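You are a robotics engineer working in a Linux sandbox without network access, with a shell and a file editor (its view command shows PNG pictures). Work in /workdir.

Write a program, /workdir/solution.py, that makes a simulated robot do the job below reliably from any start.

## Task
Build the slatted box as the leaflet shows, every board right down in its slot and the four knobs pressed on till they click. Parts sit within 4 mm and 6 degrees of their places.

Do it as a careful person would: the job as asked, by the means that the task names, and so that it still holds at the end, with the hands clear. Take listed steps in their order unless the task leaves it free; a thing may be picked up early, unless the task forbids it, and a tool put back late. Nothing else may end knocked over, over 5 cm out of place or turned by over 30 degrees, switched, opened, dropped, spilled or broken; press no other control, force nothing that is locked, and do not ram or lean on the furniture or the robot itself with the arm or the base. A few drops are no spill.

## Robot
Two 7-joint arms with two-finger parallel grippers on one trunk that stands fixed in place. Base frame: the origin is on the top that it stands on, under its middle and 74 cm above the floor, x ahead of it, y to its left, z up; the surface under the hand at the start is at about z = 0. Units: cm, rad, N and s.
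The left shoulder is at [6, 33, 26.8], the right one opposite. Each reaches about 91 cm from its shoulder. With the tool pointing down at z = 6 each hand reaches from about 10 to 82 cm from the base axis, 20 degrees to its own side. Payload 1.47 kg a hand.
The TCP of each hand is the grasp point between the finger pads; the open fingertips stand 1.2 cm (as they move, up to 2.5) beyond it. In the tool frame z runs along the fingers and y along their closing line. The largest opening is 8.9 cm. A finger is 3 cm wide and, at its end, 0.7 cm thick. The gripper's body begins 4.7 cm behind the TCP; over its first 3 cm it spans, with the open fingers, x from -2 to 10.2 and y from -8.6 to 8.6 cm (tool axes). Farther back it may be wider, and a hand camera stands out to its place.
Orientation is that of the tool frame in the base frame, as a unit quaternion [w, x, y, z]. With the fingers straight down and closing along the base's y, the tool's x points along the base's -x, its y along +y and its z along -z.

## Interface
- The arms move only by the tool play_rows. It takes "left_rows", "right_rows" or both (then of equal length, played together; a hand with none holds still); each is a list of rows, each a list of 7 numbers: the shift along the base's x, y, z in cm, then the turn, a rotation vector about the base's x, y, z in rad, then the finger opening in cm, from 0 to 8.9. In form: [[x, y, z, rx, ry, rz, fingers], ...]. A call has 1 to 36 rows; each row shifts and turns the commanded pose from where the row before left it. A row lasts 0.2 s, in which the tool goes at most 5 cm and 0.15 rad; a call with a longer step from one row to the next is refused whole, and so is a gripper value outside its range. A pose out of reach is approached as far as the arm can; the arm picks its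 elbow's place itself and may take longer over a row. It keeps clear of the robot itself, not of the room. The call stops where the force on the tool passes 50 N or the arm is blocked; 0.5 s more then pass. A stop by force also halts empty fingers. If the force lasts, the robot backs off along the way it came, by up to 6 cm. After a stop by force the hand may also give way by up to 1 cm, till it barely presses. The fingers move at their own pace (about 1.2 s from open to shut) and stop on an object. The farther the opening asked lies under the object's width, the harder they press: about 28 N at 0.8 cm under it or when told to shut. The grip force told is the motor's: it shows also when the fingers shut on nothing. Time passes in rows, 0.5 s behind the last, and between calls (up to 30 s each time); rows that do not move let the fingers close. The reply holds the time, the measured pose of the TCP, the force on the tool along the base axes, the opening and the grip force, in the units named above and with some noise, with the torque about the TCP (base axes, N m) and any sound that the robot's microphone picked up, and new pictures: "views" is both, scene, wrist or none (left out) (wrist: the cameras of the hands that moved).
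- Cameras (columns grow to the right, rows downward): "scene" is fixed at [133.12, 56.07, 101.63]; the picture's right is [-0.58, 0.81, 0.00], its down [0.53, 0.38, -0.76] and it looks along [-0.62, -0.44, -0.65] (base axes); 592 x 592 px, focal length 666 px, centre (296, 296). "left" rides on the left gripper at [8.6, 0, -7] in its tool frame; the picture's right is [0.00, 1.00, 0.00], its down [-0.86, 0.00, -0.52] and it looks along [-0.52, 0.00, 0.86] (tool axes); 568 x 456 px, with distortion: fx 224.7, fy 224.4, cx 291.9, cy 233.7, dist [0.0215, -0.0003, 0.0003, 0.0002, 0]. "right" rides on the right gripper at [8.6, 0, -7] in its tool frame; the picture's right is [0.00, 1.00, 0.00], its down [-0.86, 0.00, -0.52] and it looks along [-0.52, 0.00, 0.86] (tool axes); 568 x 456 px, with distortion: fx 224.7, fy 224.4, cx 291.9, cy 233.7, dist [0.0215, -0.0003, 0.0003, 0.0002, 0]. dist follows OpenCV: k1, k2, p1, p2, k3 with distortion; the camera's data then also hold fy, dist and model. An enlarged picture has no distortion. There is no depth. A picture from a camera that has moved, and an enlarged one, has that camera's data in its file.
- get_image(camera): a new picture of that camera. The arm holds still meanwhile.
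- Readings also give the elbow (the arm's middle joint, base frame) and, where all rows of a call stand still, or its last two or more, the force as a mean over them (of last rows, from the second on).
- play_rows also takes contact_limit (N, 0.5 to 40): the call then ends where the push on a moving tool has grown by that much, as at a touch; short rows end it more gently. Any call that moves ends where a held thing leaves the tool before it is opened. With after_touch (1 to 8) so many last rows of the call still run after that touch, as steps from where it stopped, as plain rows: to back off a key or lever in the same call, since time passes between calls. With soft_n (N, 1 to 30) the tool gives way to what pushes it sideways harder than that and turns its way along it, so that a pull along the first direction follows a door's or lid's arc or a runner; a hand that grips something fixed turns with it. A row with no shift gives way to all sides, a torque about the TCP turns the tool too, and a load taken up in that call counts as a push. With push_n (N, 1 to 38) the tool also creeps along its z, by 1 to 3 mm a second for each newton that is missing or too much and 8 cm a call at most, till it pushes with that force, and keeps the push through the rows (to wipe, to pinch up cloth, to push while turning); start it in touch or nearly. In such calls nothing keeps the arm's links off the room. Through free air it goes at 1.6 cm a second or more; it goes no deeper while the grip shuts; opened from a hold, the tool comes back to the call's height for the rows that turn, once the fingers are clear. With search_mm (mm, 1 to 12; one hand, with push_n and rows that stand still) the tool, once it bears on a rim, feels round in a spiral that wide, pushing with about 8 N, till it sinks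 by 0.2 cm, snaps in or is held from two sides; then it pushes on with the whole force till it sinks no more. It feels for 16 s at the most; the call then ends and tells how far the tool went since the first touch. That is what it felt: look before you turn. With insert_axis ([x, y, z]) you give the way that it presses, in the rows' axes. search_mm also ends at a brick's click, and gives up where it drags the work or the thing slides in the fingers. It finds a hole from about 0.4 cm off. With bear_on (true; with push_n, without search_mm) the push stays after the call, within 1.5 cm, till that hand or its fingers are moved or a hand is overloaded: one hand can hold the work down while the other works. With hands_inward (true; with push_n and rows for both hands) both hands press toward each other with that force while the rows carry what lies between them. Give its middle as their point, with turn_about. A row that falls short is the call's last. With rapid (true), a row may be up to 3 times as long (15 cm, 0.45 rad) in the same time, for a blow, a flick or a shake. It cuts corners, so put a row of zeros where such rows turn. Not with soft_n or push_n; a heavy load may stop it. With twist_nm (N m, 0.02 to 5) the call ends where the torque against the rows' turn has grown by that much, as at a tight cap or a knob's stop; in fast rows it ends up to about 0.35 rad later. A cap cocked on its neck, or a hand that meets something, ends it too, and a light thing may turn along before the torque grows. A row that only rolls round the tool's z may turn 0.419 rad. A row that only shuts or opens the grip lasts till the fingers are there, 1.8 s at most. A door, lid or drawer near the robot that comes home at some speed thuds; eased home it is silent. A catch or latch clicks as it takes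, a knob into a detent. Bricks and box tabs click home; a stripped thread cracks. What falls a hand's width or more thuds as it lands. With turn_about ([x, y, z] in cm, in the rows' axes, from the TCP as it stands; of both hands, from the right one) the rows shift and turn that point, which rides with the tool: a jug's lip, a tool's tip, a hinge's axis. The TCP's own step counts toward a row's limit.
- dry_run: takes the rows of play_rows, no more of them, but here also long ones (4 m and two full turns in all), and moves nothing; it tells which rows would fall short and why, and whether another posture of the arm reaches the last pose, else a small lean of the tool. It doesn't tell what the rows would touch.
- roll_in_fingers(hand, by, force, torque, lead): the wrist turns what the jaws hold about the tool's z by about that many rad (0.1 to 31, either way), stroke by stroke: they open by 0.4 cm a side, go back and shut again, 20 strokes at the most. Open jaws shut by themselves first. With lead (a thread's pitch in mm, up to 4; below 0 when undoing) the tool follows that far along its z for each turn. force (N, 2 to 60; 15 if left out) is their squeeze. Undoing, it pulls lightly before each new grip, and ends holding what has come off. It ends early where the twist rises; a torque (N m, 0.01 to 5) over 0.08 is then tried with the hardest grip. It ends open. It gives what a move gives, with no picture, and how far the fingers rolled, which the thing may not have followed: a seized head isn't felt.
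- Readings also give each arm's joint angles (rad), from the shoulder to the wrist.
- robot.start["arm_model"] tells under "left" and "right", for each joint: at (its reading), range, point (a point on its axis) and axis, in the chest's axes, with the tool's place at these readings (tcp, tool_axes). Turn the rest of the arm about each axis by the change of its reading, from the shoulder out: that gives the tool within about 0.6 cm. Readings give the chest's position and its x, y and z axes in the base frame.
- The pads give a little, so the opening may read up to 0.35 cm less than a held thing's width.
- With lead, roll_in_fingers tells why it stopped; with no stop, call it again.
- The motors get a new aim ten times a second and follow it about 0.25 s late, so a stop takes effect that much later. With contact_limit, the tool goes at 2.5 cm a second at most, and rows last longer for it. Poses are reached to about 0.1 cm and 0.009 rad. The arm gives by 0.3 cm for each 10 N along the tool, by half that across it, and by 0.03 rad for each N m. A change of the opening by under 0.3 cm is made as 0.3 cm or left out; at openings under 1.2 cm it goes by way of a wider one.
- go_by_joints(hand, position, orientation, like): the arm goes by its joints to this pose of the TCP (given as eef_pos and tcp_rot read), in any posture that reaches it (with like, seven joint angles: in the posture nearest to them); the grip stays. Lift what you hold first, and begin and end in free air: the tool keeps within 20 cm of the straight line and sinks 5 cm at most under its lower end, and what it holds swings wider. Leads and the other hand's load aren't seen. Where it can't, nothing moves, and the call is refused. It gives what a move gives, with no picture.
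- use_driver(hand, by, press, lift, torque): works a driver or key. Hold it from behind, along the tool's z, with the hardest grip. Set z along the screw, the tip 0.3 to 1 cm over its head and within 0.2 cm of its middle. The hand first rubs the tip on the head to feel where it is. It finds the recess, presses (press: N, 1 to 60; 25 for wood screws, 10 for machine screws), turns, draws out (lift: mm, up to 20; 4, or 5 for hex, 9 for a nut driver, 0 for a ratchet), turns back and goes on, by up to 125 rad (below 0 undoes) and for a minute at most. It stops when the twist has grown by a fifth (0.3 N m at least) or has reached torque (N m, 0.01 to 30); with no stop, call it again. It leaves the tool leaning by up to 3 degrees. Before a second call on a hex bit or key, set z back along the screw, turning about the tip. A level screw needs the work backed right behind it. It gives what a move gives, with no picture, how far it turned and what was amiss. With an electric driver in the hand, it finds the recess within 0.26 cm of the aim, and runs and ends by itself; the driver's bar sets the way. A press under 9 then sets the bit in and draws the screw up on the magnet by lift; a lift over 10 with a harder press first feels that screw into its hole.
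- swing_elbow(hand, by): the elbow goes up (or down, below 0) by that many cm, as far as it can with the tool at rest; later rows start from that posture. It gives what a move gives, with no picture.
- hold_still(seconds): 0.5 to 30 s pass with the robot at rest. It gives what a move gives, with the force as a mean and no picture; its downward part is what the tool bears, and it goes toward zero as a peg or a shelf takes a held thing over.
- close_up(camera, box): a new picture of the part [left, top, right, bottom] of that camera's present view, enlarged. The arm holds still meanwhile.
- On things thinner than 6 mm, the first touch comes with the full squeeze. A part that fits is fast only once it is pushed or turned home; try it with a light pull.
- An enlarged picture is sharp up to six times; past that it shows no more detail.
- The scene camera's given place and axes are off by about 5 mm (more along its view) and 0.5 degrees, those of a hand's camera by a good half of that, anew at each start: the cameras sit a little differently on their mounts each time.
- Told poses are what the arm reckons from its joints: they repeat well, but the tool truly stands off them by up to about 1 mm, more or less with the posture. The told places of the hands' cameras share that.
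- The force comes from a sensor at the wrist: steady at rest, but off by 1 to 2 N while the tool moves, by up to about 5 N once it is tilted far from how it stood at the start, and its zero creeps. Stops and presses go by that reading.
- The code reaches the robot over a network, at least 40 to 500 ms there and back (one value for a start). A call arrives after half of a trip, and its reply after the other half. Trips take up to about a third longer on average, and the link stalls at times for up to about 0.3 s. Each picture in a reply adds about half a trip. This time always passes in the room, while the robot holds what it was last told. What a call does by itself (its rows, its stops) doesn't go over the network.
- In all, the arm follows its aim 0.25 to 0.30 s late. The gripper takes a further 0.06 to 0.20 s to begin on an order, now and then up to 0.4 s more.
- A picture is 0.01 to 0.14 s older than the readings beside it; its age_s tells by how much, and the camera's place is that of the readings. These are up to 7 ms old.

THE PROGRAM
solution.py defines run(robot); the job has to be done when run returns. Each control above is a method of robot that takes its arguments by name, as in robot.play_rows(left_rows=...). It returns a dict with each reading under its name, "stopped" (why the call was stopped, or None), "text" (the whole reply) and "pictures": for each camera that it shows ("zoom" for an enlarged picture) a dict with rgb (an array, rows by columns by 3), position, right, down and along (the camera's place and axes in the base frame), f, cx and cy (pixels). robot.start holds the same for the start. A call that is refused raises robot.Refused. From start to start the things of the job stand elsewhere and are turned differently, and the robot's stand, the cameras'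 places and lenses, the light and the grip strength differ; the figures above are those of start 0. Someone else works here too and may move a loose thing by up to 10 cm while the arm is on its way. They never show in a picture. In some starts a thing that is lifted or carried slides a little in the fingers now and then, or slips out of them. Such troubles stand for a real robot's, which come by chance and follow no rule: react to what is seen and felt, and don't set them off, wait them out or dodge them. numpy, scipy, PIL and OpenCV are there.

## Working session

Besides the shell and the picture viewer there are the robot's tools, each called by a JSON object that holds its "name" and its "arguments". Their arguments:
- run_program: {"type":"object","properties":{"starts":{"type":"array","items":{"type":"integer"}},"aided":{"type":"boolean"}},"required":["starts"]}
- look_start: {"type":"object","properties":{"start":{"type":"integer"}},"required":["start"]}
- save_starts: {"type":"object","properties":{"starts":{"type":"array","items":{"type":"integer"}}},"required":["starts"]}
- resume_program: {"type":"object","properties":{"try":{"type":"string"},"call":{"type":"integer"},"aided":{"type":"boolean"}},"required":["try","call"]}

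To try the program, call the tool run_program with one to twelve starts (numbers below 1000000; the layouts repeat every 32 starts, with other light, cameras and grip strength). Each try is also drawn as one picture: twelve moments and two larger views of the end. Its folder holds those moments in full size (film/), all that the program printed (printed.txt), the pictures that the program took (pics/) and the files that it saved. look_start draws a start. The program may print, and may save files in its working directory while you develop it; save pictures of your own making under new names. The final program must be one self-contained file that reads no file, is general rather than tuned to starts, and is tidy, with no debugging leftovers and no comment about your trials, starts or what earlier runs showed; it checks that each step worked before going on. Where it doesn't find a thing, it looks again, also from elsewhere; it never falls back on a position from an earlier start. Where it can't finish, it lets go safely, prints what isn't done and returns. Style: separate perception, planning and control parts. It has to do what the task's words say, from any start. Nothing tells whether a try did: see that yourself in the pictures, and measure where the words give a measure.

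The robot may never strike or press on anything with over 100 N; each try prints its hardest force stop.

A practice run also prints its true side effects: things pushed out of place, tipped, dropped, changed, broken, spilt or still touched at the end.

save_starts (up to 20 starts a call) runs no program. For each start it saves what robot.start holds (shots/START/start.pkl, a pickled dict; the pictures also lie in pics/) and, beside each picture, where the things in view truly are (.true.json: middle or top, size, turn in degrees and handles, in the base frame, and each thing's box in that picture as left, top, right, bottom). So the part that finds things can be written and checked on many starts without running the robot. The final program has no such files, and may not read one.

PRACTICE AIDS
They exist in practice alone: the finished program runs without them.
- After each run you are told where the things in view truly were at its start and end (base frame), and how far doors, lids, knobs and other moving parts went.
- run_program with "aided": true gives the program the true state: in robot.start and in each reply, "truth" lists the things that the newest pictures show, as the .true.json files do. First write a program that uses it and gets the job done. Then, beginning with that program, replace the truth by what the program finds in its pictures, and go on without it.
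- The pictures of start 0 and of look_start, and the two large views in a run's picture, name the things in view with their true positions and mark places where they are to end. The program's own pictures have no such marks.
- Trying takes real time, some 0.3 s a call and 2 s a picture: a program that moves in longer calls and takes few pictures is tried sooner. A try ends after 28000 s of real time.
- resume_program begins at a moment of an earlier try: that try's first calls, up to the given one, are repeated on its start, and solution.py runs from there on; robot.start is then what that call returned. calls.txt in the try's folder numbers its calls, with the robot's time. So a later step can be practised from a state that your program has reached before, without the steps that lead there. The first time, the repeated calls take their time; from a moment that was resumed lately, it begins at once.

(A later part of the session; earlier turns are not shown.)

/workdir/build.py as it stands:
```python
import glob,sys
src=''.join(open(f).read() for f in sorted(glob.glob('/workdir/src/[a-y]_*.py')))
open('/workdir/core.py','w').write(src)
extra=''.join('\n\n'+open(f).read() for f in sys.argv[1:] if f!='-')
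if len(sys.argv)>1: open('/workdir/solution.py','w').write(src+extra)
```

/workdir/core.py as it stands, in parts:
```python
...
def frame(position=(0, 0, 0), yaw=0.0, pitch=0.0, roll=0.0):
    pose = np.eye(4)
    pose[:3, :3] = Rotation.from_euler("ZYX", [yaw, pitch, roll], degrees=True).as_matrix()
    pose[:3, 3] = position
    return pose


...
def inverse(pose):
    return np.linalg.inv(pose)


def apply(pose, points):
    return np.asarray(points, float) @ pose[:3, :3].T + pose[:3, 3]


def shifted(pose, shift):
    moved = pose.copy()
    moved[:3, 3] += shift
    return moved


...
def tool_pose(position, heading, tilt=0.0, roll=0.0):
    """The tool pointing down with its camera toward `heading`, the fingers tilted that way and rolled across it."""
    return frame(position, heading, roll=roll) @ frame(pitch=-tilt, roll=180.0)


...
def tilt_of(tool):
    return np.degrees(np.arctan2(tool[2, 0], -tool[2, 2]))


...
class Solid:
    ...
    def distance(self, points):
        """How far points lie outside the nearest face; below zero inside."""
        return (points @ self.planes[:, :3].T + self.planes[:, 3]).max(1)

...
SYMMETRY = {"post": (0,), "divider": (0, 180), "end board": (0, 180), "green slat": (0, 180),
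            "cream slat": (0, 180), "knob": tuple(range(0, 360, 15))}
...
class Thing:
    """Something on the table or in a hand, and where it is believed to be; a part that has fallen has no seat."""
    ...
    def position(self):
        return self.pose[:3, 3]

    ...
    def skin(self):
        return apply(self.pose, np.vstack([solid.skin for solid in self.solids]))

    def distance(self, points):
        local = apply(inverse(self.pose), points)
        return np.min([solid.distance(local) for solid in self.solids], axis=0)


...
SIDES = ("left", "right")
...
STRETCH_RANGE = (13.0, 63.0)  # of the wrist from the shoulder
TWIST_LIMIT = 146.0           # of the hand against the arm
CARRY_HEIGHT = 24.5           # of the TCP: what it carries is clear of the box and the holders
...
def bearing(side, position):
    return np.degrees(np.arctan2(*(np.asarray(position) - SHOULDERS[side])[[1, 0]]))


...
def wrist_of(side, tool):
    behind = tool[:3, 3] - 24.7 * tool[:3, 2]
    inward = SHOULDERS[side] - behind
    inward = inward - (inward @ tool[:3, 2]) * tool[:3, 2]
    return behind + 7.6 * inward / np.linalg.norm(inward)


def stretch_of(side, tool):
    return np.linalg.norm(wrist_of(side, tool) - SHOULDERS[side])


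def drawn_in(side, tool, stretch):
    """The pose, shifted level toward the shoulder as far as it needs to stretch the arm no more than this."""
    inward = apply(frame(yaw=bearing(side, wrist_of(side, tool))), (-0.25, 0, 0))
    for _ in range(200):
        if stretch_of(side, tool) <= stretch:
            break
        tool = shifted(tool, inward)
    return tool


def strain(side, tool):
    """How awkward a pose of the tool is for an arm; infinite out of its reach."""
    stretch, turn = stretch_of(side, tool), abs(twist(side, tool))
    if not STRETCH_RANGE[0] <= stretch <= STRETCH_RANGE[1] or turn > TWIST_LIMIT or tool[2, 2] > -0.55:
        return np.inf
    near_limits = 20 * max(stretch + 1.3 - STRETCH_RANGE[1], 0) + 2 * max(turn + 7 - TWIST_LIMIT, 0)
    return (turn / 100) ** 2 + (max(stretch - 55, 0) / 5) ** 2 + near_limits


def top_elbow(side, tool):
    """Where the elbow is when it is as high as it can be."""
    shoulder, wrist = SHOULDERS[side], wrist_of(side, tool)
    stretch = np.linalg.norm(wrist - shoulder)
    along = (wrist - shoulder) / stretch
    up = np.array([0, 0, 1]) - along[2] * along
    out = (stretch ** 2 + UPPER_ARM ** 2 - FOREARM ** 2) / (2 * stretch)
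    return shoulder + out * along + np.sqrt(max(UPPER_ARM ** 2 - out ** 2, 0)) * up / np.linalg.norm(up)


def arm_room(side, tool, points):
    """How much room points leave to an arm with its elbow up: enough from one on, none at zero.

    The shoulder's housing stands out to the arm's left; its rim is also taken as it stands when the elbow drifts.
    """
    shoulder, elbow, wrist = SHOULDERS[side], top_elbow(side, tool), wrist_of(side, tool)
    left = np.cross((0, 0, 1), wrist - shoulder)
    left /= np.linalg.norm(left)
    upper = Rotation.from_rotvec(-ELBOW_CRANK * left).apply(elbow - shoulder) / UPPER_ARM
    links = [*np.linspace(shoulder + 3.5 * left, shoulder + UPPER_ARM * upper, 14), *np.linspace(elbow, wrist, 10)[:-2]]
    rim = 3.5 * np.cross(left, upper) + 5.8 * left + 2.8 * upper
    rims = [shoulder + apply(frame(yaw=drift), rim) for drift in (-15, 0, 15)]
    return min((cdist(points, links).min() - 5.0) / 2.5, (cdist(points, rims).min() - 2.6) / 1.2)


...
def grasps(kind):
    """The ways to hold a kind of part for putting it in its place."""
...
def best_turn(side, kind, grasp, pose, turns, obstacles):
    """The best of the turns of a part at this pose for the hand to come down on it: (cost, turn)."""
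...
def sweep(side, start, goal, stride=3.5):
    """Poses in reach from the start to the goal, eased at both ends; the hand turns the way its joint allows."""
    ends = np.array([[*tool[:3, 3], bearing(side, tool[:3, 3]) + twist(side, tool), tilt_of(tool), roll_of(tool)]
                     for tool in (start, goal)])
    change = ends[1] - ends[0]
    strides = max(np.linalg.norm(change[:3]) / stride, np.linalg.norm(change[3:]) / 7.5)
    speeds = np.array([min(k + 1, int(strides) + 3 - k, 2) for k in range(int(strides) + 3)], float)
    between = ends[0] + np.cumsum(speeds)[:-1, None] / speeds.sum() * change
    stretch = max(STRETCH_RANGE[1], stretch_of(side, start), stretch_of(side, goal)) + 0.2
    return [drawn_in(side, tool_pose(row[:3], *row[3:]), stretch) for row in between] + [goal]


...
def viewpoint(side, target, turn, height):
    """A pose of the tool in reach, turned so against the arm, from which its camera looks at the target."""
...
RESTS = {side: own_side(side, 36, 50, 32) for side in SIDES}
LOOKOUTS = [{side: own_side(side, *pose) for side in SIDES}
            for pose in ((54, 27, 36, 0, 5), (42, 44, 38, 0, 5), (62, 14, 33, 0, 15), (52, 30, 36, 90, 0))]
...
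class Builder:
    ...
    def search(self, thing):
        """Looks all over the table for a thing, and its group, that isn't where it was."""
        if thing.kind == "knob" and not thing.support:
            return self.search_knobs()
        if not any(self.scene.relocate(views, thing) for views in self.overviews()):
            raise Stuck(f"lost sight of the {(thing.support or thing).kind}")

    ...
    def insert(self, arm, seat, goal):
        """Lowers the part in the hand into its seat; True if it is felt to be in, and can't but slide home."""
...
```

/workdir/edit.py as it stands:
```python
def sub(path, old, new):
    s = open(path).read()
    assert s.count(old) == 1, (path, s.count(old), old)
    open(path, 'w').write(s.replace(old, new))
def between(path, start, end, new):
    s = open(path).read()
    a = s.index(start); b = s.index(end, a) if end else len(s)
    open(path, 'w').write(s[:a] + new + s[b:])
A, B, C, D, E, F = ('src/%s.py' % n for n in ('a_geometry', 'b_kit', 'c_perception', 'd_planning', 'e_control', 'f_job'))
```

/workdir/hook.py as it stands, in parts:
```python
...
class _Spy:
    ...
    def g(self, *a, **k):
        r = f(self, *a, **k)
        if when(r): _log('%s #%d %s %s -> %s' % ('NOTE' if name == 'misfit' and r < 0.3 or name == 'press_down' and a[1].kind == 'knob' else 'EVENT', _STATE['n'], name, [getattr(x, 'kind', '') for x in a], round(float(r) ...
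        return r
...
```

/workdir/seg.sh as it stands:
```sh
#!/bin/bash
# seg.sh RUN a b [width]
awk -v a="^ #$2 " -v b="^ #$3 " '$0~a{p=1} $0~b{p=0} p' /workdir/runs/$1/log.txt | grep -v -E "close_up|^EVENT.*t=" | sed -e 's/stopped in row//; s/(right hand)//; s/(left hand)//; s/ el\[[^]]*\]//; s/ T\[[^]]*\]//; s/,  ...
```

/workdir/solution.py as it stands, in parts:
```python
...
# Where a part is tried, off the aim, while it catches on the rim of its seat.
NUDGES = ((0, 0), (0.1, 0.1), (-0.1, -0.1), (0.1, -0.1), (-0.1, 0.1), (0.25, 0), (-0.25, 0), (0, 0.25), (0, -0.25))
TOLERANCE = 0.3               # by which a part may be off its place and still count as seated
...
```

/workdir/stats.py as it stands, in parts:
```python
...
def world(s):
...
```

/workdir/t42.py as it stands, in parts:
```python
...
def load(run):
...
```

```bash
cd /workdir && grep -h "fit leaflet" runs/025_start159/log.txt runs/025_start157/log.txt | cut -c1-160; grep -E "^ #(38[0-9]|39[0-5]) " runs/025_start157/log.txt | grep -o "#[0-9]* t=[0-9.]*\|el\[[^]]*\]" | paste - - | head -20; python - <<'E'
import pickle, numpy as np
for r in ('159','157'):
    st,calls=pickle.load(open(f'/workdir/runs/025_start{r}/calls.pkl','rb'))
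    print([ (q['name'],q.get('centre'),q.get('yaw'),q.get('size')) for q in st['truth'] if q['name'] not in ('corner post','side slat','end board','post knob','divider board')])
    if r=='157':
        for n in (384,386,390,392,395): 
            rep=calls[n-1][2]; print(n, rep['right_eef_pos'], rep['right_tcp_rot'], rep['right_joint angles'], rep['right_elbow'])
    else:
        for n in (131,135): 
            rep=calls[n-1][2]; print(n, rep['left_eef_pos'], rep['left_tcp_rot'], rep['left_joint angles'], rep['left_elbow'])
E
cat pv.py
```

```text
   fit leaflet(1) moved [-0.17, 0.4, 0.05] rot [0.1, 0.05, -1.49] met 83/110=0.75 at [28.58, 6.5, 0.05] 9.2 [[48.0, 25.0], [62.0, 58.0]]
   fit leaflet(1) moved [0.61, -0.71, 0.26] rot [0.22, 0.11, 0.57] met 96/111=0.87 at [32.76, 10.45, 0.26] -1.1 [[48.0, 42.0], [63.0, 54.0]]
#380 t=797.9	el[-15.0, -44.0, 45.0]
#381 t=800.9	el[-15.0, -31.0, 48.0]
#382 t=802.1	el[-11.0, -40.0, 50.0]
#384 t=805.3	el[-8.0, -51.0, 46.0]
#385 t=806.4	el[-12.0, -47.0, 46.0]
#386 t=809.7	el[-1.0, -53.0, 48.0]
#387 t=810.9	el[-7.0, -46.0, 50.0]
#390 t=817.5	el[-20.0, -38.0, 40.0]
#391 t=818.6	el[-19.0, -42.0, 41.0]
#392 t=821.6	el[-21.0, -29.0, 38.0]
#393 t=822.9	el[-17.0, -43.0, 43.0]
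#395 t=827.3	el[-14.0, -54.0, 36.0]
[('mortised floor board', [58.0, 0.6, 0.9], 131.0, [25.0, 16.0, 1.8])]
131 [33.59, 22.62, 24.57] [-0.047, 0.952, 0.254, 0.166] [-0.161, -0.986, 0.606, 2.712, 0.283, 1.077, 0.686] [-15.31, 26.5, 46.59]
135 [33.06, 22.23, 3.08] [-0.044, 0.952, 0.255, 0.166] [-0.407, -0.269, 0.904, 3.0, -0.569, 0.148, 1.58] [3.41, 27.4, 55.91]
[('mortised floor board', [52.4, 4.4, 0.9], 100.0, [25.0, 16.0, 1.8])]
384 [28.0, -18.43, 25.03] [-0.037, 0.95, 0.285, 0.124] [0.843, -1.051, -0.201, 2.801, -0.232, 1.129, 0.209] [-8.38, -50.79, 45.79]
386 [26.83, -16.6, 25.06] [-0.106, 0.582, 0.803, 0.076] [1.096, -0.941, -0.501, 2.665, -0.171, 1.243, -1.08] [-1.3, -52.81, 47.82]
390 [25.18, -21.8, 25.03] [-0.032, 0.964, 0.231, 0.129] [0.246, -1.283, 0.202, 2.871, 0.243, 1.286, -0.178] [-20.1, -38.5, 40.07]
392 [23.56, -26.4, 25.01] [0.054, 0.907, -0.401, 0.119] [-0.065, -1.342, 0.469, 2.796, 0.25, 1.496, 0.922] [-21.3, -28.79, 38.0]
395 [22.73, -24.73, 24.93] [-0.021, 0.973, 0.194, 0.126] [0.785, -1.45, -0.152, 2.902, -0.25, 1.45, 0.356] [-13.59, -53.7, 35.5]
import pickle,sys,cv2,numpy as np
st,C=pickle.load(open(f'runs/{sys.argv[1]}/calls.pkl','rb'))
ims=[]
for k in sys.argv[2:]:
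    im=cv2.imdecode(list(C[int(k)-1][2]['pictures'].values())[0]['rgb'],1)[:,:,::-1]; im=cv2.resize(im,(568,456)); cv2.putText(im,k,(5,25),0,.8,(0,0,255),2); ims.append(im)
n=min(3,len(ims))
while len(ims)%n: ims.append(ims[0]*0)
cv2.imwrite('pics/pv.png',np.vstack([np.hstack(ims[i:i+n]) for i in range(0,len(ims),n)]))
```

```bash
cd /workdir && ls runs/025_start157/film | head -20; python pv.py 025_start157 388 394 401; python - <<'E'
import pickle, numpy as np, cv2
st,calls=pickle.load(open(f'/workdir/runs/025_start157/calls.pkl','rb'))
cv2.imwrite('pics/a.png', cv2.resize(st['pictures']['scene']['rgb'][:,:,::-1],None,fx=1.5,fy=1.5))
print(calls[394][2]['text'][-900:])
E
```

```text
00_0s.png
01_50s.png
02_78s.png
03_116s.png
04_173s.png
05_219s.png
06_312s.png
07_390s.png
08_544s.png
09_746s.png
10_830s.png
11_965s.png
.2, 0.2, -0.7]
left_torque: [-0.07, 0.04, 0.0]
left_opening: 5.96
left_finger_force: 0.2
left_joint angles: [-0.042, -0.501, -0.368, 2.215, -0.176, 1.4, -0.342]
left_elbow: [-3.81, 34.51, 54.89]
right_eef_pos: [22.73, -24.73, 24.93]
right_tcp_rot: [-0.021, 0.973, 0.194, 0.126]
right_wrist_force: [0.4, 0.4, -0.5]
right_torque: [-0.06, 0.05, 0.0]
right_opening: 4.49
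right_finger_force: 0.1
right_joint angles: [0.785, -1.45, -0.152, 2.902, -0.25, 1.45, 0.356]
right_elbow: [-13.59, -53.7, 35.5]
right joints allow a turn about the tool's z of: [2.793, -2.793]
the right forearm leant on something, up to 70 N
chest position: [0.01, 0.0, 26.81]
chest axes: [[1.0, 0.0, 0.0], [0.0, 1.0, 0.0], [0.0, 0.0, 1.0]]
hardest press of base, trunk or arm so far: 70 N
stops so far: 1
stopped in row 13 (right hand): the arm was blocked (forearm on something outside); the commanded pose is now the measured one
```

View /workdir/pics/a.png

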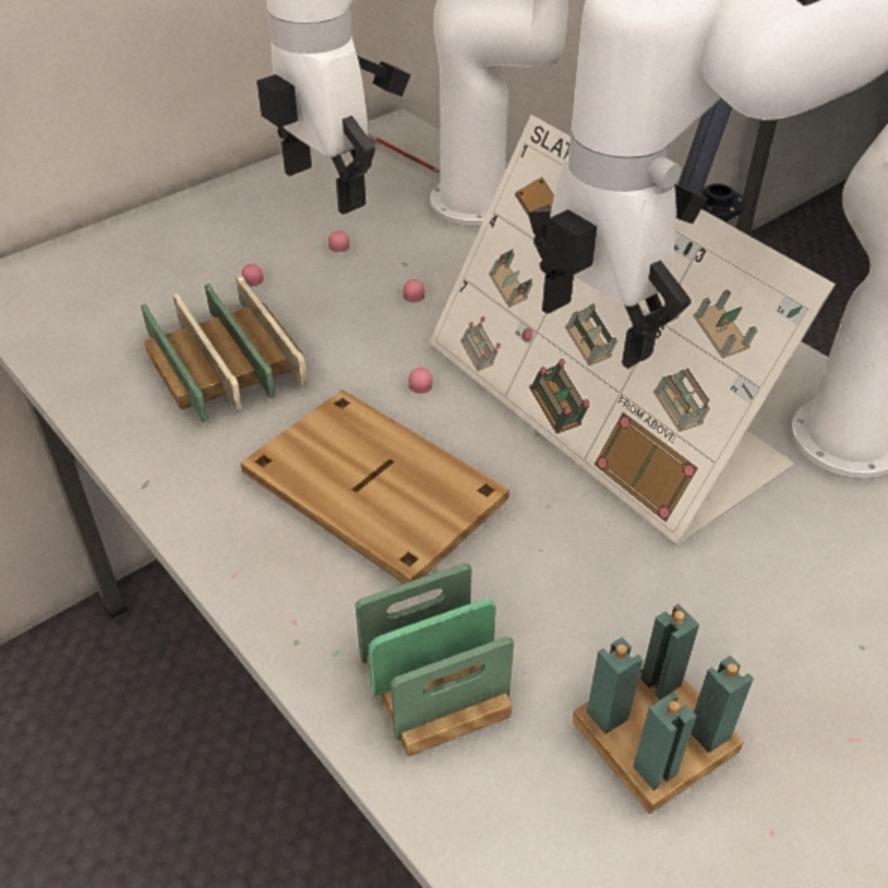

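```bash
cd /workdir && python - <<'E'
import re,glob,numpy as np
rows=[]
for f in glob.glob('runs/*/log.txt'):
    for l in open(f):
        m=re.match(r' #(\d+) t=\S+ ([lr]) .*-> \[([^\]]*)\].* el\[([^\]]*)\](.*)',l)
        if m: rows.append((f[5:18],int(m[1]),m[2],eval(m[3]),eval(m[4]),'leant' in m[5]))
print(len(rows))
r=sorted(rows,key=lambda r:r[4][0])
seen=set()
for q in r[:400]:
    if q[0] not in seen and len(seen)<14: seen.add(q[0]); print(q)
print('low & behind')
seen=set()
for q in sorted([q for q in rows if q[4][0]<-5],key=lambda r:r[4][2])[:200]:
    if q[0] not in seen and len(seen)<14: seen.add(q[0]); print(q)
print('out')
seen=set()
for q in sorted([q for q in rows if q[4][0]<-5],key=lambda r:-abs(r[4][1]))[:200]:
    if q[0] not in seen and len(seen)<8: seen.add(q[0]); print(q)
print('leant',[q for q in rows if q[5] and q[0]>'010'])
E
```

```text
28426
('025_start157/', 403, 'r', (24.43, -28.06, 21.56), (-22.0, -26.0, 34.0), False)
('022_start79/l', 453, 'r', (29.43, -23.82, 17.95), (-19.0, -36.0, 42.0), False)
('021_start11/l', 170, 'r', (29.77, -23.43, 18.01), (-17.0, -40.0, 44.0), False)
('021_start14/l', 228, 'r', (32.48, -23.51, 24.49), (-16.0, -39.0, 47.0), False)
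('025_start159/', 543, 'r', (30.48, -35.68, 17.97), (-16.0, -39.0, 46.0), False)
('025_start152/', 515, 'r', (25.65, -40.88, 18.0), (-15.0, -28.0, 48.0), False)
('020_start66/l', 351, 'r', (27.49, -34.34, 17.96), (-15.0, -35.0, 48.0), False)
('020_start68/l', 643, 'r', (33.69, -36.94, 24.94), (-15.0, -34.0, 48.0), False)
('017_start2/lo', 384, 'r', (27.33, -34.37, 18.05), (-15.0, -29.0, 48.0), False)
('025_start161/', 258, 'l', (33.39, 23.7, 25.03), (-15.0, 31.0, 48.0), False)
('024_start145/', 397, 'r', (31.54, -34.39, 18.06), (-15.0, -31.0, 48.0), False)
('025_start162/', 478, 'r', (27.57, -34.26, 18.0), (-15.0, -32.0, 48.0), False)
('020_start71/l', 264, 'r', (30.91, -39.55, 17.98), (-15.0, -34.0, 48.0), False)
('017_start42/l', 28, 'l', (35.01, 38.4, 24.53), (-15.0, 38.0, 47.0), False)
low & behind
('013_start3/lo', 41, 'l', (39.27, 41.13, 10.42), (-8.0, 59.0, 31.0), False)
('025_start157/', 403, 'r', (24.43, -28.06, 21.56), (-22.0, -26.0, 34.0), False)
('022_start79/l', 453, 'r', (29.43, -23.82, 17.95), (-19.0, -36.0, 42.0), False)
('021_start11/l', 170, 'r', (29.77, -23.43, 18.01), (-17.0, -40.0, 44.0), False)
('020_start74/l', 28, 'l', (37.42, 32.7, 24.45), (-6.0, 55.0, 44.0), False)
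('021_start14/l', 262, 'r', (32.51, -23.49, 24.5), (-16.0, -35.0, 46.0), False)
('024_start144/', 27, 'l', (31.19, 35.26, 24.5), (-9.0, 50.0, 46.0), False)
('025_start154/', 463, 'l', (37.42, 29.32, 17.94), (-10.0, 49.0, 46.0), False)
('025_start159/', 543, 'r', (30.48, -35.68, 17.97), (-16.0, -39.0, 46.0), False)
('013_start10/l', 193, 'r', (32.42, -38.89, 17.9), (-7.0, -15.0, 47.0), False)
('017_start42/l', 28, 'l', (35.01, 38.4, 24.53), (-15.0, 38.0, 47.0), False)
('024_start142/', 325, 'l', (32.72, 23.83, 24.92), (-15.0, 32.0, 47.0), False)
('025_start152/', 515, 'r', (25.65, -40.88, 18.0), (-15.0, -28.0, 48.0), False)
('020_start66/l', 351, 'r', (27.49, -34.34, 17.96), (-15.0, -35.0, 48.0), False)
out
('013_start3/lo', 38, 'l', (39.11, 41.15, 24.34), (-6.0, 59.0, 34.0), False)
('022_start79/l', 460, 'r', (29.52, -23.86, 18.02), (-8.0, -55.0, 42.0), False)
('020_start74/l', 28, 'l', (37.42, 32.7, 24.45), (-6.0, 55.0, 44.0), False)
('025_start157/', 395, 'r', (22.73, -24.73, 24.93), (-14.0, -54.0, 36.0), True)
('024_start144/', 27, 'l', (31.19, 35.26, 24.5), (-9.0, 50.0, 46.0), False)
('022_start82/l', 28, 'l', (36.02, 50.03, 32.01), (-6.0, 49.0, 49.0), False)
('017_start0/lo', 29, 'l', (35.99, 49.95, 31.97), (-6.0, 49.0, 49.0), False)
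('025_start154/', 463, 'l', (37.42, 29.32, 17.94), (-10.0, 49.0, 46.0), False)
leant [('021_start14/l', 232, 'r', (31.46, 3.31, 13.51), (11.0, -33.0, 56.0), True), ('021_start14/l', 233, 'r', (33.17, 6.29, 9.2), (20.0, -29.0, 53.0), True), ('021_start14/l', 267, 'r', (35.3, 9.9, 3.19), (35.0, -30.0, 31.0), True), ('021_start14/l', 312, 'r', (44.09, -12.08, 17.96), (31.0, -26.0, 41.0), True), ('021_start14/l', 316, 'r', (35.57, -12.09, 3.69), (34.0, -30.0, 36.0), True), ('021_start14/l', 317, 'r', (35.61, -12.06, 2.94), (34.0, -30.0, 35.0), True), ('021_start14/l', 352, 'r', (59.7, -15.97, 24.81), (31.0, -22.0, 37.0), True), ('021_start14/l', 353, 'r', (59.66, -15.92, 24.76), (31.0, -22.0, 38.0), True), ('021_start14/l', 372, 'r', (60.98, -15.46, 24.33), (32.0, -22.0, 38.0), True), ('021_start14/l', 393, 'r', (61.17, -15.31, 24.11), (32.0, -22.0, 38.0), True), ('021_start14/l', 395, 'r', (60.54, -13.47, 24.67), (32.0, -30.0, 42.0), True), ('021_start14/l', 512, 'r', (61.22, -15.3, 24.19), (32.0, -22.0, 37.0), True), ('021_start14/l', 541, 'r', (36.58, -48.89, 31.77), (10.0, -54.0, 48.0), True), ('021_start14/l', 542, 'r', (36.56, -48.92, 31.73), (9.0, -49.0, 52.0), True), ('021_start14/l', 743, 'r', (48.33, 1.43, 24.85), (27.0, -15.0, 38.0), True), ('021_start14/l', 747, 'r', (48.86, 1.78, 13.73), (29.0, -18.0, 38.0), True), ('021_start14/l', 750, 'r', (48.71, 1.86, 11.94), (29.0, -18.0, 38.0), True), ('021_start14/l', 751, 'r', (48.72, 1.81, 10.18), (29.0, -18.0, 37.0), True), ('021_start14/l', 753, 'r', (48.58, 1.78, 19.95), (28.0, -15.0, 36.0), True), ('013_start10/l', 26, 'r', (58.3, -11.24, 24.4), (31.0, -42.0, 40.0), True), ('021_start5/lo', 39, 'r', (59.29, 10.1, 24.71), (28.0, -16.0, 37.0), True), ('021_start5/lo', 40, 'r', (59.27, 10.17, 6.82), (30.0, -20.0, 39.0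), True), ('021_start5/lo', 104, 'r', (59.18, 10.51, 24.33), (28.0, -16.0, 37.0), True), ('021_start5/lo', 105, 'r', (59.17, 10.49, 6.75), (28.0, -17.0, 40.0), True), ('021_start5/lo', 108, 'r', (59.14, 10.51, 24.57), (28.0, -15.0, 37.0), True), ('021_start5/lo', 109, 'r', (46.95, -21.28, 28.46), (6.0, -33.0, 57.0), True), ('021_start5/lo', 173, 'r', (59.47, 9.9, 24.54), (28.0, -16.0, 37.0), True), ('021_start5/lo', 174, 'r', (59.49, 9.84, 6.83), (28.0, -17.0, 40.0), True), ('021_start5/lo', 282, 'r', (58.83, 10.73, 24.34), (28.0, -15.0, 36.0), True), ('021_start5/lo', 283, 'r', (58.88, 10.7, 6.79), (28.0, -18.0, 39.0), True), ('021_start17/l', 156, 'l', (59.29, -21.5, 3.95), (31.0, 20.0, 37.0), True), ('021_start17/l', 157, 'l', (59.31, -21.47, 3.26), (31.0, 20.0, 36.0), True), ('021_start17/l', 158, 'l', (59.26, -21.48, 3.15), (31.0, 20.0, 36.0), True), ('021_start17/l', 159, 'l', (58.6, -21.39, 23.52), (27.0, 22.0, 45.0), True), ('021_start11/l', 216, 'r', (44.15, 24.1, 2.46), (26.0, -13.0, 36.0), True), ('021_start11/l', 217, 'r', (43.98, 24.01, 2.34), (26.0, -13.0, 36.0), True), ('021_start11/l', 218, 'r', (43.95, 24.02, 24.34), (22.0, -11.0, 38.0), True), ('019_start22/l', 78, 'l', (58.59, -27.77, 9.11), (29.0, 16.0, 37.0), True), ('019_start22/l', 79, 'l', (58.63, -27.91, 6.32), (29.0, 16.0, 35.0), True), ('019_start22/l', 80, 'l', (58.61, -27.83, 6.35), (29.0, 16.0, 35.0), True), ('019_start22/l', 81, 'l', (58.57, -27.79, 24.36), (27.0, 18.0, 42.0), True), ('025_start157/', 395, 'r', (22.73, -24.73, 24.93), (-14.0, -54.0, 36.0), True), ('016_start42/l', 39, 'r', (58.63, -11.45, 24.4), (28.0, -36.0, 47.0), True), ('016_start42/l', 40, 'r', (58.58, -11.32, 24.4), (26.0, -30.0, 48.0), True), ('025_start159/', 135, 'l', (33.06, 22.23, 3.08), (3.0, 27.0, 56.0), True)]
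```

```bash
cd /workdir && python - <<'E'
import cv2,glob,numpy as np
fs=[f'runs/025_start157/film/{n}' for n in ('09_746s.png','10_830s.png')]
ims=[cv2.imread(f) for f in fs]
print([i.shape for i in ims])
cv2.imwrite('pics/a.png',np.hstack(ims))
E
```

```text
[(400, 640, 3), (400, 640, 3)]
```

View /workdir/pics/a.png

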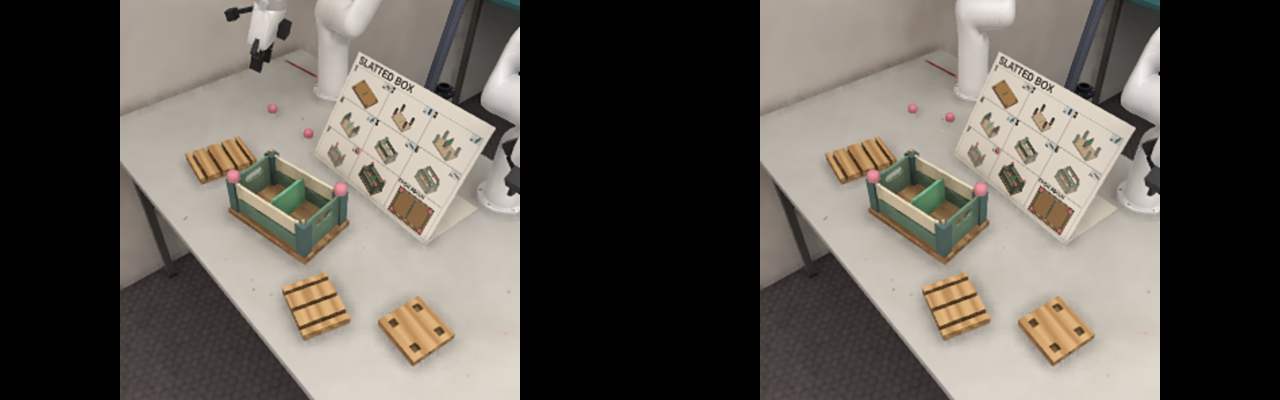

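```bash
cd /workdir && cat > t46.py <<'E'
import re,glob,pickle,numpy as np
from core import *
out=[]; el=[]
for d in sorted(glob.glob('runs/02[0-5]*')):
    try: log=open(d+'/log.txt').read(); st,calls=pickle.load(open(d+'/calls.pkl','rb'))
    except Exception: continue
    m=re.search(r'fit leaflet\(1\).* at (\[[^\]]*\]) (\S+)',log)
    if not m: continue
    leaf=Thing('leaflet',frame(eval(m[1]),float(m[2])))
    pts=leaf.skin()
    for n,(name,kw,rep) in enumerate(calls,1):
        side='left' if 'left_rows' in kw or kw.get('hand')=='left' else 'right'
        if side+'_eef_pos' not in rep: continue
        w,x,y,z=rep[side+'_tcp_rot']; T=frame(rep[side+'_eef_pos']); T[:3,:3]=Rotation.from_quat([x,y,z,w]).as_matrix()
        W=wrist_of(side,T)
        out.append((round(float(leaf.distance([W])[0]),1),round(float(cdist([W],pts).min()),1),d[5:],n,side,W.round(0).tolist(),round(tilt_of(T)),'leant' in rep['text']))
        el.append((top_elbow(side,T)[0],rep[side+'_elbow'][0]))
seen=set()
for o in sorted(out)[:300]:
    if o[2] not in seen and len(seen)<14: seen.add(o[2]); print(o)
el=np.array(el)
for lo in range(-24,0,4):
    s=(el[:,0]>lo)&(el[:,0]<=lo+4)
    if s.any(): print(lo,s.sum(),el[s,1].min(),np.median(el[s,1]))
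E
python t46.py
```

```text
(5.3, 7.3, '022_start83', 355, 'right', [24.0, -39.0, 26.0], 10, False)
(5.6, 6.9, '021_start14', 268, 'right', [24.0, -8.0, 18.0], 39, False)
(6.3, 7.8, '025_start159', 525, 'right', [26.0, -20.0, 24.0], 20, False)
(6.5, 6.7, '022_start84', 83, 'left', [33.0, 27.0, 24.0], 20, False)
(7.2, 9.0, '020_start71', 333, 'right', [23.0, -30.0, 27.0], 0, False)
(7.3, 9.4, '022_start80', 310, 'right', [26.0, -26.0, 26.0], 10, False)
(7.4, 9.4, '021_start11', 135, 'right', [17.0, -5.0, 36.0], 38, False)
(7.6, 7.7, '022_start79', 424, 'right', [21.0, -17.0, 27.0], 20, False)
(7.9, 9.6, '025_start158', 391, 'right', [30.0, -27.0, 27.0], 0, False)
(7.9, 10.8, '025_start154', 422, 'right', [18.0, -32.0, 33.0], 38, False)
(8.0, 8.0, '025_start157', 340, 'left', [26.0, -10.0, 27.0], 10, False)
(8.0, 10.5, '024_start146', 499, 'right', [23.0, -28.0, 27.0], 0, False)
(8.4, 10.9, '022_start82', 383, 'right', [23.0, -28.0, 27.0], 0, False)
(8.5, 8.6, '021_start20', 694, 'left', [36.0, 26.0, 23.0], 20, False)
-24 2 -22.3 -22.045
-20 7 -20.1 -17.1
-16 82 -19.31 -13.36
-12 236 -21.3 -9.885000000000002
-8 445 -16.48 -5.91
-4 1857 -9.11 -2.91
```

```bash
cd /workdir && python - <<'E'
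from edit import *
sub(D, '''TWIST_LIMIT = 146.0 ''', '''ELBOW_REAR = -9.0             # the elbow is kept ahead of this where there is a choice: no camera sees behind it
TWIST_LIMIT = 146.0 ''')
old=open(D).read()
a=old.index('def drawn_in'); b=old.index('def strain'); c=old.index('def top_elbow'); d=old.index('def arm_room')
new=old[:a]+old[c:d]+'''def eased(side, tool, stretch, rear=ELBOW_REAR):
    """The pose, shifted level as far as needed for the arm to stretch no more than this and its elbow no farther back."""
    inward = apply(frame(yaw=bearing(side, wrist_of(side, tool))), (-0.25, 0, 0))
    for _ in range(200):
        if stretch_of(side, tool) > stretch:
            tool = shifted(tool, inward)
        elif top_elbow(side, tool)[0] < rear:
            tool = shifted(tool, (0.25, 0, 0))
        else:
            break
    return tool


'''+old[b:c]+old[d:]
new=new.replace('''The pose, shifted level as far as needed for the arm to stretch no more than this and its elbow no farther back.''','''The pose, shifted level till the arm is stretched no more than this and its elbow is no farther back.''')
new=new.replace("drawn_in(side, tool_pose(row[:3], *row[3:]), stretch)","eased(side, tool_pose(row[:3], *row[3:]), stretch, rear)").replace("drawn_in","eased")
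new=new.replace('''stretch_of(side, goal)) + 0.2
''','''stretch_of(side, goal)) + 0.2
    rear = min(ELBOW_REAR, top_elbow(side, start)[0], top_elbow(side, goal)[0]) - 1
''')
new=new.replace("(max(stretch - 55, 0) / 5) ** 2 + near_limits","(max(stretch - 55, 25 - stretch, 0) / 5) ** 2 + near_limits")
open(D,'w').write(new)
E
python build.py; grep -n "drawn_in" hook.py drop2.py src/*.py; cat tplan.py; python - <<'E'
import sys; sys.path.insert(0,'/workdir')
from core import *
for t in ((22,-25,3),(28,-19,3),(35,-30,3),(45,0,3),(25,-45,3)):
  for turn in (-75,75):
    v=viewpoint('right',np.array(t),turn,25); cam=v@frame((8.6,0,-7))
    d=apply(inverse(v),t)-np.array([8.6,0,-7]); along=np.array([-0.52,0,0.86]); down=np.array([-0.86,0,-0.52])
    print(t,turn,v[:3,3].round(1),top_elbow('right',v).round(0),'px',(225*d[1]/(d@along)).round(),(225*(d@down)/(d@along)).round())
for s in SIDES: print(top_elbow(s,RESTS[s]).round(), [top_elbow(s,l[s]).round()[0] for l in LOOKOUTS])
E
```

```text
from dv import *
import sys
L=pickle.load(open('leaflets.pkl','rb'))
import glob,re
for d in sorted(glob.glob('runs/0[1-9]*_start*/log.txt')):
    m=re.findall(r'fit leaflet.*at \[(.*?)\] (\S+)',open(d).read())
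    if m: L[int(d.split('start')[1].split('/')[0])%32]=frame([float(v) for v in m[-1][0].split(',')],float(m[-1][1]))
for s in [int(a) for a in sys.argv[1:]]:
    W=stats.world(s)+[Thing('leaflet',L[s])]; fl=[t for t in W if t.kind=='floor'][0]; o='%2d'%s; t0=time.time()
    slots=[]
    for t in W:
        if t.kind=='knob': t.seat=table_seat(t.pose)
        elif t.kind in SYMMETRY:
            h=Thing('x',frame(),SHAPES['floor']); t.seat=Seat(t.kind,t.pose,h,1.5,FITTING_TURNS[t.kind]); slots.append(t.seat)
    for kind,depth,places in STEPS:
        seats=[Seat(kind,p,fl,depth,SYMMETRY[kind]) for p in places]; o+=' |'
        for _ in range(9):
            parts=[t for t in W if t.kind==kind and t.seat not in seats]
            unf=[q for q in seats if all(t.seat is not q for t in W)]
            if not unf: break
            free=[q for q in slots+seats if q.kind==kind and not occupants(q,[t for t in W if t.kind==kind])]
            tr=next_transfer(W,parts,unf,free)
            if not tr: o+=' FAIL'; break
            c,turn=best_turn(tr.side,kind,tr.grasp,tr.seat.pose,tr.seat.turns,[t for t in W if t is not tr.part])
            tr.part.pose=tr.seat.pose@frame(yaw=turn); tr.part.seat=tr.seat
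            o+=' %s%d%s'%(tr.side[0],round(tilt_of(tr.grasp.pose)),'' if tr.seat in seats else '*')
            if tr.cost>8: o+='(%.0f)'%tr.cost
    print(o,'%.0fs'%(time.time()-t0),flush=True)
(22, -25, 3) -75 [ 32.6 -26.8  25. ] [ -9. -42.  51.] px 44.0 37.0
(22, -25, 3) 75 [ 31.8 -22.7  25. ] [ -9. -34.  53.] px -71.0 -15.0
(28, -19, 3) -75 [ 29.8 -20.6  25. ] [ -6. -45.  51.] px 0.0 -1.0
(28, -19, 3) 75 [ 28.5 -16.7  25. ] [ -9. -38.  52.] px -8.0 -3.0
(35, -30, 3) -75 [ 35.9 -32.2  25. ] [ -7. -37.  53.] px 0.0 -1.0
(35, -30, 3) 75 [ 35.4 -27.6  25. ] [ -8. -32.  53.] px 0.0 -1.0
(45, 0, 3) -75 [47.  -1.4 25. ] [ 12. -27.  55.] px -0.0 -1.0
(45, 0, 3) 75 [44.   2.2 25. ] [ 13. -28.  55.] px 0.0 -1.0
(25, -45, 3) -75 [ 29.8 -47.3  25. ] [ -9. -30.  52.] px 37.0 -12.0
(25, -45, 3) 75 [ 26.8 -43.4  25. ] [ -7. -17.  48.] px 0.0 -1.0
[-1. 29. 55.] [np.float64(10.0), np.float64(-0.0), np.float64(16.0), np.float64(10.0)]
[ -1. -29.  55.] [np.float64(10.0), np.float64(-0.0), np.float64(16.0), np.float64(10.0)]
```

```bash
cd /workdir && cat tp0.txt tp1.txt | sort -n > tp_old.txt; (python tplan.py $(seq 0 15) > tp0.txt 2>&1 &  python tplan.py $(seq 16 31) > tp1.txt 2>&1; wait); cat tp0.txt tp1.txt
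```

```text
 0 | l20* r20 l20* r10 l20 l0 | l20 | r30 l10 | r10 r0 | r10 r0 | r10 r10 r0 r0 29s
 1 | l20 l0 l0 l0 | l0 | l10 l0 | r0 r0 | r0 r0 | r10 r0 r0 r0 21s
 2 | l20 l20 l0 l0 | l0 | r20 l0 | r0* l10 r10 | r0* l10 r0 | l20 l0 r0 l10 22s
 3 | r30 l10 l0 l0 | l10 | r20 l0 | r10 r0 | r10 r0 | l10 r10 r0 r-30(14) 44s
 4 | l20 l10 l0 l0 | l0 | r10 l0 | r10 r0 | r10 r0 | l0 r0 r0 l10 21s
 5 | l20 l10 l0 l0 | l0 | r0 l0 | r0 r0 | r0 r0 | r0 r0 r0 l0 19s
 6 | l30 l20 l0 l0 | r10 | r10 l0 | r0 r0 | r0 r0 | r0 l10 r0 r-20 20s
 7 | l30 l20 l0 l0 | l0 | r30 l0 | r10 r0 | r10 r0 | r10 r0 r0 l0 18s
 8 | l0* r10 r30 l10 l0 | r0 | r0 r0 | r0 r0 | r0 r0 | r0 r0 r20 r-20 38s
 9 | l20 l10 l0 l0 | l0 | r0 l0 | r0 r0 | r0 r0 | r10 r0 r0 r0 18s
10 | l20 l10 l0 l0 | l0 | l0* r10 l0 | r-10(10) r0(18) | r20 r10(13) | r10 l0 r0 r0 57s
11 | l0* r20 l0* r0 l0* r0 l0 | r10 | l10 r0 | r10 r0 | r10 r0 | r10 r0 r0 r0 36s
12 | l30 l10 l0 l0 | l0 | l20 l0 | r10 r10 | r10 r0 | r10 l10 r0 r10 23s
13 | r10 r10 l0 l0 | l0 | l20 l0 | r0 r0 | r0 r0 | l0 r0 r0 r0 21s
14 | l20 l0 l0 l0 | l0 | l10 l0 | r30 r20 | r20 r20 | l10 l0 r0 l10 17s
15 | l20 l0 l0 l0 | l0 | l10 l0 | r0 r0 | r0 r0 | r0 r0 r0 r-10 34s
16 | l10 l0 l0 r10 | l0 | l0 l0 | r0 r0 | r0 r0 | r10 r0 r0 r0 24s
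17 | l30 l20 l0 l0 | l10 | r10 l0 | r20 r0 | r20 r0 | r10 r10 r0 r0 26s
18 | r30 l20 l10 l0 | l10 | r20 l0 | r0 r0 | r0 r0 | r10 r0 r0 r0 20s
19 | l10* r20 l10* r0 l10 l0 | r10 | r10 l0 | r10 r0 | r10 r0 | r10 r0 r0 r0 28s
20 | l20 l20 l0 l0 | l0 | r30 l0 | r0 r0 | r20 r0 | l20 r0 r0 r30 20s
21 | l10 l0 l0 l10 | l0 | l0 l0 | r10 r0 | r10 r0 | l0 l0 r0 r-10 19s
22 | l10 l0 l0 l0 | l0 | l0 l0 | r10 r0 | r10 r0 | l10 r0 r0 r0 20s
23 | l10 l0 l0 l0 | l0 | l10 l0 | r0 r0 | r0 r0 | l0 l10 l0 r0 18s
24 | l0* r10 l0* r0 l0* r0 l0 | r20 | r10 l10 | r0 r10 | r0 r0 | r0 r0 r0 r-20 33s
25 | l20 l0 l0 l0 | l0 | l10 l0 | r0 r0 | r20 r0 | r0 l10 r0 r-10 30s
26 | r20 r20 l0 l0 | r10 | r0 l0 | r0 r0 | r0 r0 | r0 r0 r0 r-10 15s
27 | l20 l10 l0 l0 | l0 | l10 l0 | r0 r0 | r0 r0 | l10 r0 r0 r0 22s
28 | l20 l10 l0 l0 | l10 | l10 l0 | r10 r0 | r10 r0 | l10 r0 r0 r0 19s
29 | l10 l0 l0 l0 | l0 | l10 l0 | r10 r0 | r10 r0 | r0 l0 l10 l20 21s
30 | l30 l20 l0 l0 | l10 | r10 l0 | r10 r0 | r0 r0 | r10 r0 l30 l30 29s
31 | l20 l20 l0 l0 | l0 | l0* r10 l0 | r0* l10 r0 | l30 r0 | r10 r20 FAIL 44s
```

```bash
cd /workdir && grep -E "^( 3| 8|10|30|31) " tp_old.txt; grep -E "^PLAN .*knob" runs/025_start159/log.txt; for d in runs/0[12]*_start{31,63,95,127,159}; do grep -H "fit leaflet" $d/log.txt 2>/dev/null | cut -c1-150; done; cat > t47.py <<'E'
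from dv import *
import sys
s=31
W=stats.world(s)+[Thing('leaflet',frame((28.58,6.5,0.05),9.2))]
for k in [t for t in W if t.kind=='knob']:
    print(k.position.round(1), {side:[ (g.tilt, round(best_turn(side,'knob',g,k.pose,SYMMETRY['knob'],[t for t in W if t is not k and t.kind in('leaflet','knob') or 'holder' in t.kind])[0],1)) for g in grasps('knob')] for side in SIDES})
print([t.kind for t in W])
E
python t47.py | sed 's/np.float64//g'
```

```text
 3 | r30 l20 l0 l0 | l10 | r20 l0 | r10 r0 | r10 r0 | l10 r10 r0 r-30(11) 51s
 8 | l0* r10 r30 l10 l0 | r0 | r0 r0 | r0 r0 | r0 r0 | r0 r0 r10 r-20 41s
10 | l20 l20 l0 l0 | l0 | l0* r10 l0 | r-10(10) r0(18) | r20 r10(13) | r10 l0 r0 r0 65s
30 | l30 l20 l0 l0 | l10 | r10 l0 | r10 r0 | r0 r0 | r10 r0 r-10 l20 32s
31 | l20 l20 l0 l0 | l0 | l0* r10 l0 | r0* l10 r0 | l20 r0 | r20 r10 FAIL 54s
PLAN right knob [39.6, -12.1, 0.0] -> [69.8, -3.4, 11.2] tilt 20 grasp [0.0, 0.0, 3.1] cost 1.6
PLAN right knob [33.2, -35.6, -0.0] -> [55.7, 12.9, 11.2] tilt 10 grasp [0.0, 0.0, 2.9] cost 0.9
PLAN right knob [25.2, -44.1, 0.0] -> [60.3, -11.5, 11.3] tilt 0 grasp [0.0, 0.0, 2.7] cost 0.0
PLAN right knob [28.1, -25.2, 0.1] -> [46.4, 4.7, 11.2] tilt 0 grasp [0.0, 0.0, 2.7] cost 0.0
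runs/016_start31/log.txt:   fit leaflet(1) moved [-0.55, 0.3, 0.11] rot [0.03, 0.06, -0.99] met 96/112=0.85 at [28.22, 6.32, 0.11] 9.7
runs/025_start159/log.txt:   fit leaflet(1) moved [-0.17, 0.4, 0.05] rot [0.1, 0.05, -1.49] met 83/110=0.75 at [28.58, 6.5, 0.05] 9.2 [[48.0, 25.0], [
[ 25.4 -44.3   0. ] {'left': [(0, inf), (10, inf), (20, inf), (30, inf), (38, inf), (-10, inf), (-20, inf), (-30, inf)], 'right': [(0, (4.1)), (10, (3.7)), (20, (2.3)), (30, (1.7)), (38, (1.7)), (-10, (1.3)), (-20, (0.1)), (-30, (0.0))]}
[ 39.8 -12.1   0. ] {'left': [(0, (0.0)), (10, (0.0)), (20, (0.0)), (30, (0.0)), (38, (0.0)), (-10, (0.3)), (-20, (0.5)), (-30, (0.8))], 'right': [(0, (0.0)), (10, (0.0)), (20, (0.1)), (30, (0.4)), (38, (0.4)), (-10, (0.0)), (-20, (0.0)), (-30, (0.0))]}
['floor', 'post', 'post', 'post', 'post', 'cream slat', 'green slat', 'cream slat', 'green slat', 'end board', 'end board', 'divider', 'knob', 'knob', 'post holder', 'board holder', 'slat holder', 'leaflet']
```

```bash
cd /workdir && python - <<'E'
import glob,re,collections
cnt=collections.Counter(); tot=collections.Counter()
for d in sorted(glob.glob('runs/02[0-5]*')):
    try: log=open(d+'/log.txt').read()
    except Exception: continue
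    for blk in log.split('\nPLAN ')[1:]:
        head=blk.split('\n')[0]; kind=head.split(' [')[0].split(' ',1)[1]
        n=len(re.findall(r'lower %s short'%kind,blk)); tot[kind]+=1
        if n: cnt[kind,n]+=1
        if n>=2 and kind=='post' and d>'runs/024': print(d[5:],n,head[:90])
print(tot); print(sorted(cnt.items()))
E
./seg.sh 025_start152 96 114 200 | cut -c1-200
```

```text
024_start140 2 left post [40.1, 45.7, 1.0] -> [45.6, 5.6, 0.6] tilt 0 grasp [0.0, 0.0, 9.4] cost 0.4
024_start142 2 left post [48.8, 46.9, 1.0] -> [45.2, 13.8, 0.6] tilt 0 grasp [0.0, 0.0, 9.4] cost 0.3
024_start143 3 left post [44.1, 33.5, 1.0] -> [38.0, -2.8, 0.6] tilt 0 grasp [0.0, 0.0, 9.4] cost 0.5
024_start145 2 left post [61.8, 30.1, 1.0] -> [48.5, 4.7, 0.6] tilt 0 grasp [0.0, 0.0, 9.4] cost 0.3
024_start146 2 right post [51.9, 28.2, 1.1] -> [68.2, -15.1, 0.6] tilt 30 grasp [0.0, 0.0, 9.4] cost 4.4
024_start149 2 left post [62.1, 39.4, 1.0] -> [39.9, -1.9, 0.5] tilt 0 grasp [0.0, 0.0, 9.4] cost 0.8
025_start152 3 right post [44.7, -12.7, 0.6] -> [46.1, -25.1, 0.6] tilt 0 grasp [0.0, 0.0, 9.4] cost 1.4
025_start153 2 left post [59.8, 49.8, 1.0] -> [46.3, 11.7, 0.6] tilt 0 grasp [0.0, 0.0, 9.4] cost 0.4
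025_start156 2 right post [58.8, -15.6, 0.6] -> [47.1, -11.6, 0.7] tilt 0 grasp [0.0, 0.0, 9.4] cost 0.3
025_start158 2 right post [62.8, -16.8, 0.6] -> [41.8, -13.1, 0.5] tilt 0 grasp [0.0, 0.0, 9.4] cost 0.3
025_start160 2 left post [43.3, 38.4, 1.0] -> [48.8, -7.6, 0.6] tilt 0 grasp [0.0, 0.0, 9.4] cost 1.1
025_start162 2 left post [56.2, 39.0, 1.0] -> [44.9, 4.6, 0.6] tilt 0 grasp [0.0, 0.0, 9.4] cost 0.5
Counter({'post': 295, 'knob': 235, 'green slat': 127, 'end board': 98, 'cream slat': 87, 'divider': 59})
[(('divider', 1), 4), (('divider', 2), 2), (('end board', 1), 1), (('end board', 2), 1), (('green slat', 2), 2), (('green slat', 4), 14), (('knob', 1), 15), (('knob', 2), 8), (('knob', 10), 1), (('knob', 11), 3), (('post', 1), 8), (('post', 2), 21), (('post', 3), 3), (('post', 4), 1)]
 #96 r 14x[0.7,-5.92,0.01] g0.0  -> [46.12,-25.02,24.42] F[0.6,0.1,-0.4] op 2.58/28 
 #97 r 1x[0.0,0.0,0.0] g0.0 {'hand': 'right','by': 30} -> [46.16,-24.96,24.49] F[0.5,0.0,-0.2] op 2.58/28 right hand out of reach,approached as far as the arm can: row 1
   fit floor(2) mv [0.09,-0.05,0.01] rot [0.14,-0.08,-0.07] met 118/120=0.98 at [56.13,-17.48,0.01] 6.8 ERR [0.15,0.1,0.01] yaw -0.2 tilt 0/0.2
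   align [-0.33,0.07,0.46] [-0.12,-0.15,-0.43] 0.99
   fit post(1) in hand mv [0.06,-0.02,-0.14] rot [-0.09,-0.13,0.03] met 44/45=0.98 at [46.16,-24.96,15.23] 6.8 ERR [0.06,-0.1,0.08] yaw -0.2 tilt 0/0.4 [[22.0,21.0],[24.0,23.0]]
 #100 r 8x[0.05,0.09,-10.96] g0.0  -> [46.19,-24.89,13.48] F[0.2,0.2,-0.3] op 2.58/28 
   fit floor(2) mv [-0.05,-0.0,0.04] rot [0.04,-0.15,-0.15] met 112/113=0.99 at [56.08,-17.49,0.04] 6.7 ERR [0.09,0.1,0.04] yaw -0.3 tilt 0/0.2
   align [-0.44,-0.09,0.48] [-0.17,-0.11,-0.32] 0.99
   fit post(1) in hand mv [-0.07,0.01,0.01] rot [-0.03,-0.03,0.01] met 43/43=0.99 at [46.2,-24.87,4.22] 7.3 ERR [0.0,0.03,0.07] yaw 0.3 tilt 0/0.1 [[21.0,21.0],[22.0,22.0]]
 #103 r 4x[-0.07,-0.03,-1.74] g0.0  -> [46.17,-24.93,11.77] F[0.5,0.3,-0.1] op 2.58/28 
 #104 r 17x[0.0,0.0,-3.4] g0.0 {'cl': 7} -> [46.23,-24.98,11.05] F[0.2,-0.3,0.7] op 2.58/28  7 : TOUCH
EVENT #104 lower post short 1.18
 #105 r 3x[-0.01,0.18,0.72] g0.0  -> [46.18,-24.78,11.82] F[0.4,0.2,0.0] op 2.58/28 
 #106 r 17x[0.0,0.0,-3.4] g0.0 {'cl': 7} -> [46.22,-24.74,11.19] F[0.7,0.1,0.3] op 2.58/28  6 : TOUCH
EVENT #106 lower post short 1.32
 #107 r 3x[-0.18,-0.28,0.58] g0.0  -> [46.02,-25.06,11.76] F[0.5,0.3,-0.5] op 2.58/28 
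 #108 r 17x[0.0,0.0,-3.4] g0.0 {'cl': 7} -> [46.03,-25.01,11.18] F[0.6,0.3,-0.1] op 2.58/28  6 : TOUCH
EVENT #108 lower post short 1.31
 #109 r 3x[0.21,0.01,0.59] g0.0  -> [46.23,-25.01,11.78] F[0.5,0.3,-0.5] op 2.58/28 
 #110 r 17x[0.0,0.0,-3.4] g0.0 {'cl': 7} -> [46.21,-24.99,9.99] F[0.2,0.0,0.8] op 2.58/28  12 : TOUCH
 #111 r 1x[0.0,0.0,0.0] g4.2  -> [46.21,-24.99,9.98] F[0.4,0.2,0.2] op 4.22/0 
 #112 r 10x[0.0,0.0,14.51] g4.2  -> [46.17,-24.97,24.45] F[0.6,0.2,-0.1] op 4.22/0 
   fit floor(3) mv [0.05,0.03,-0.01] rot [0.1,-0.08,0.15] met 144/145=0.99 at [56.13,-17.45,-0.01] 6.8 ERR [0.14,0.13,-0.01] yaw -0.2 tilt 0/0.1
```

```bash
cd /workdir && python - <<'E'
from edit import *
sub(F,"NUDGES = ((0, 0), (0.1, 0.1), (-0.1, -0.1),","NUDGES = ((0, 0), (-0.1, -0.1), (0.1, 0.1),")
E
python build.py - && awk 'length>120{print FILENAME": "FNR}' solution.py; python -m pyflakes solution.py 2>&1 | head; python - <<'E'
import ast,re
src=open('/workdir/solution.py').read()
t=ast.parse(src)
names=[n.name for n in ast.walk(t) if isinstance(n,(ast.FunctionDef,ast.ClassDef))]
for n in t.body:
    if isinstance(n,ast.Assign):
        for x in ast.walk(n.targets[0]):
            if isinstance(x,ast.Name): names.append(x.id)
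print([n for n in names if len(re.findall(r'\b'+n+r'\b',src))<2])
E
rm -rf src_v24; cp -r src src_v24; cp solution.py sol_v24.py
```

```text
python3.13: No module named pyflakes
['run']
```

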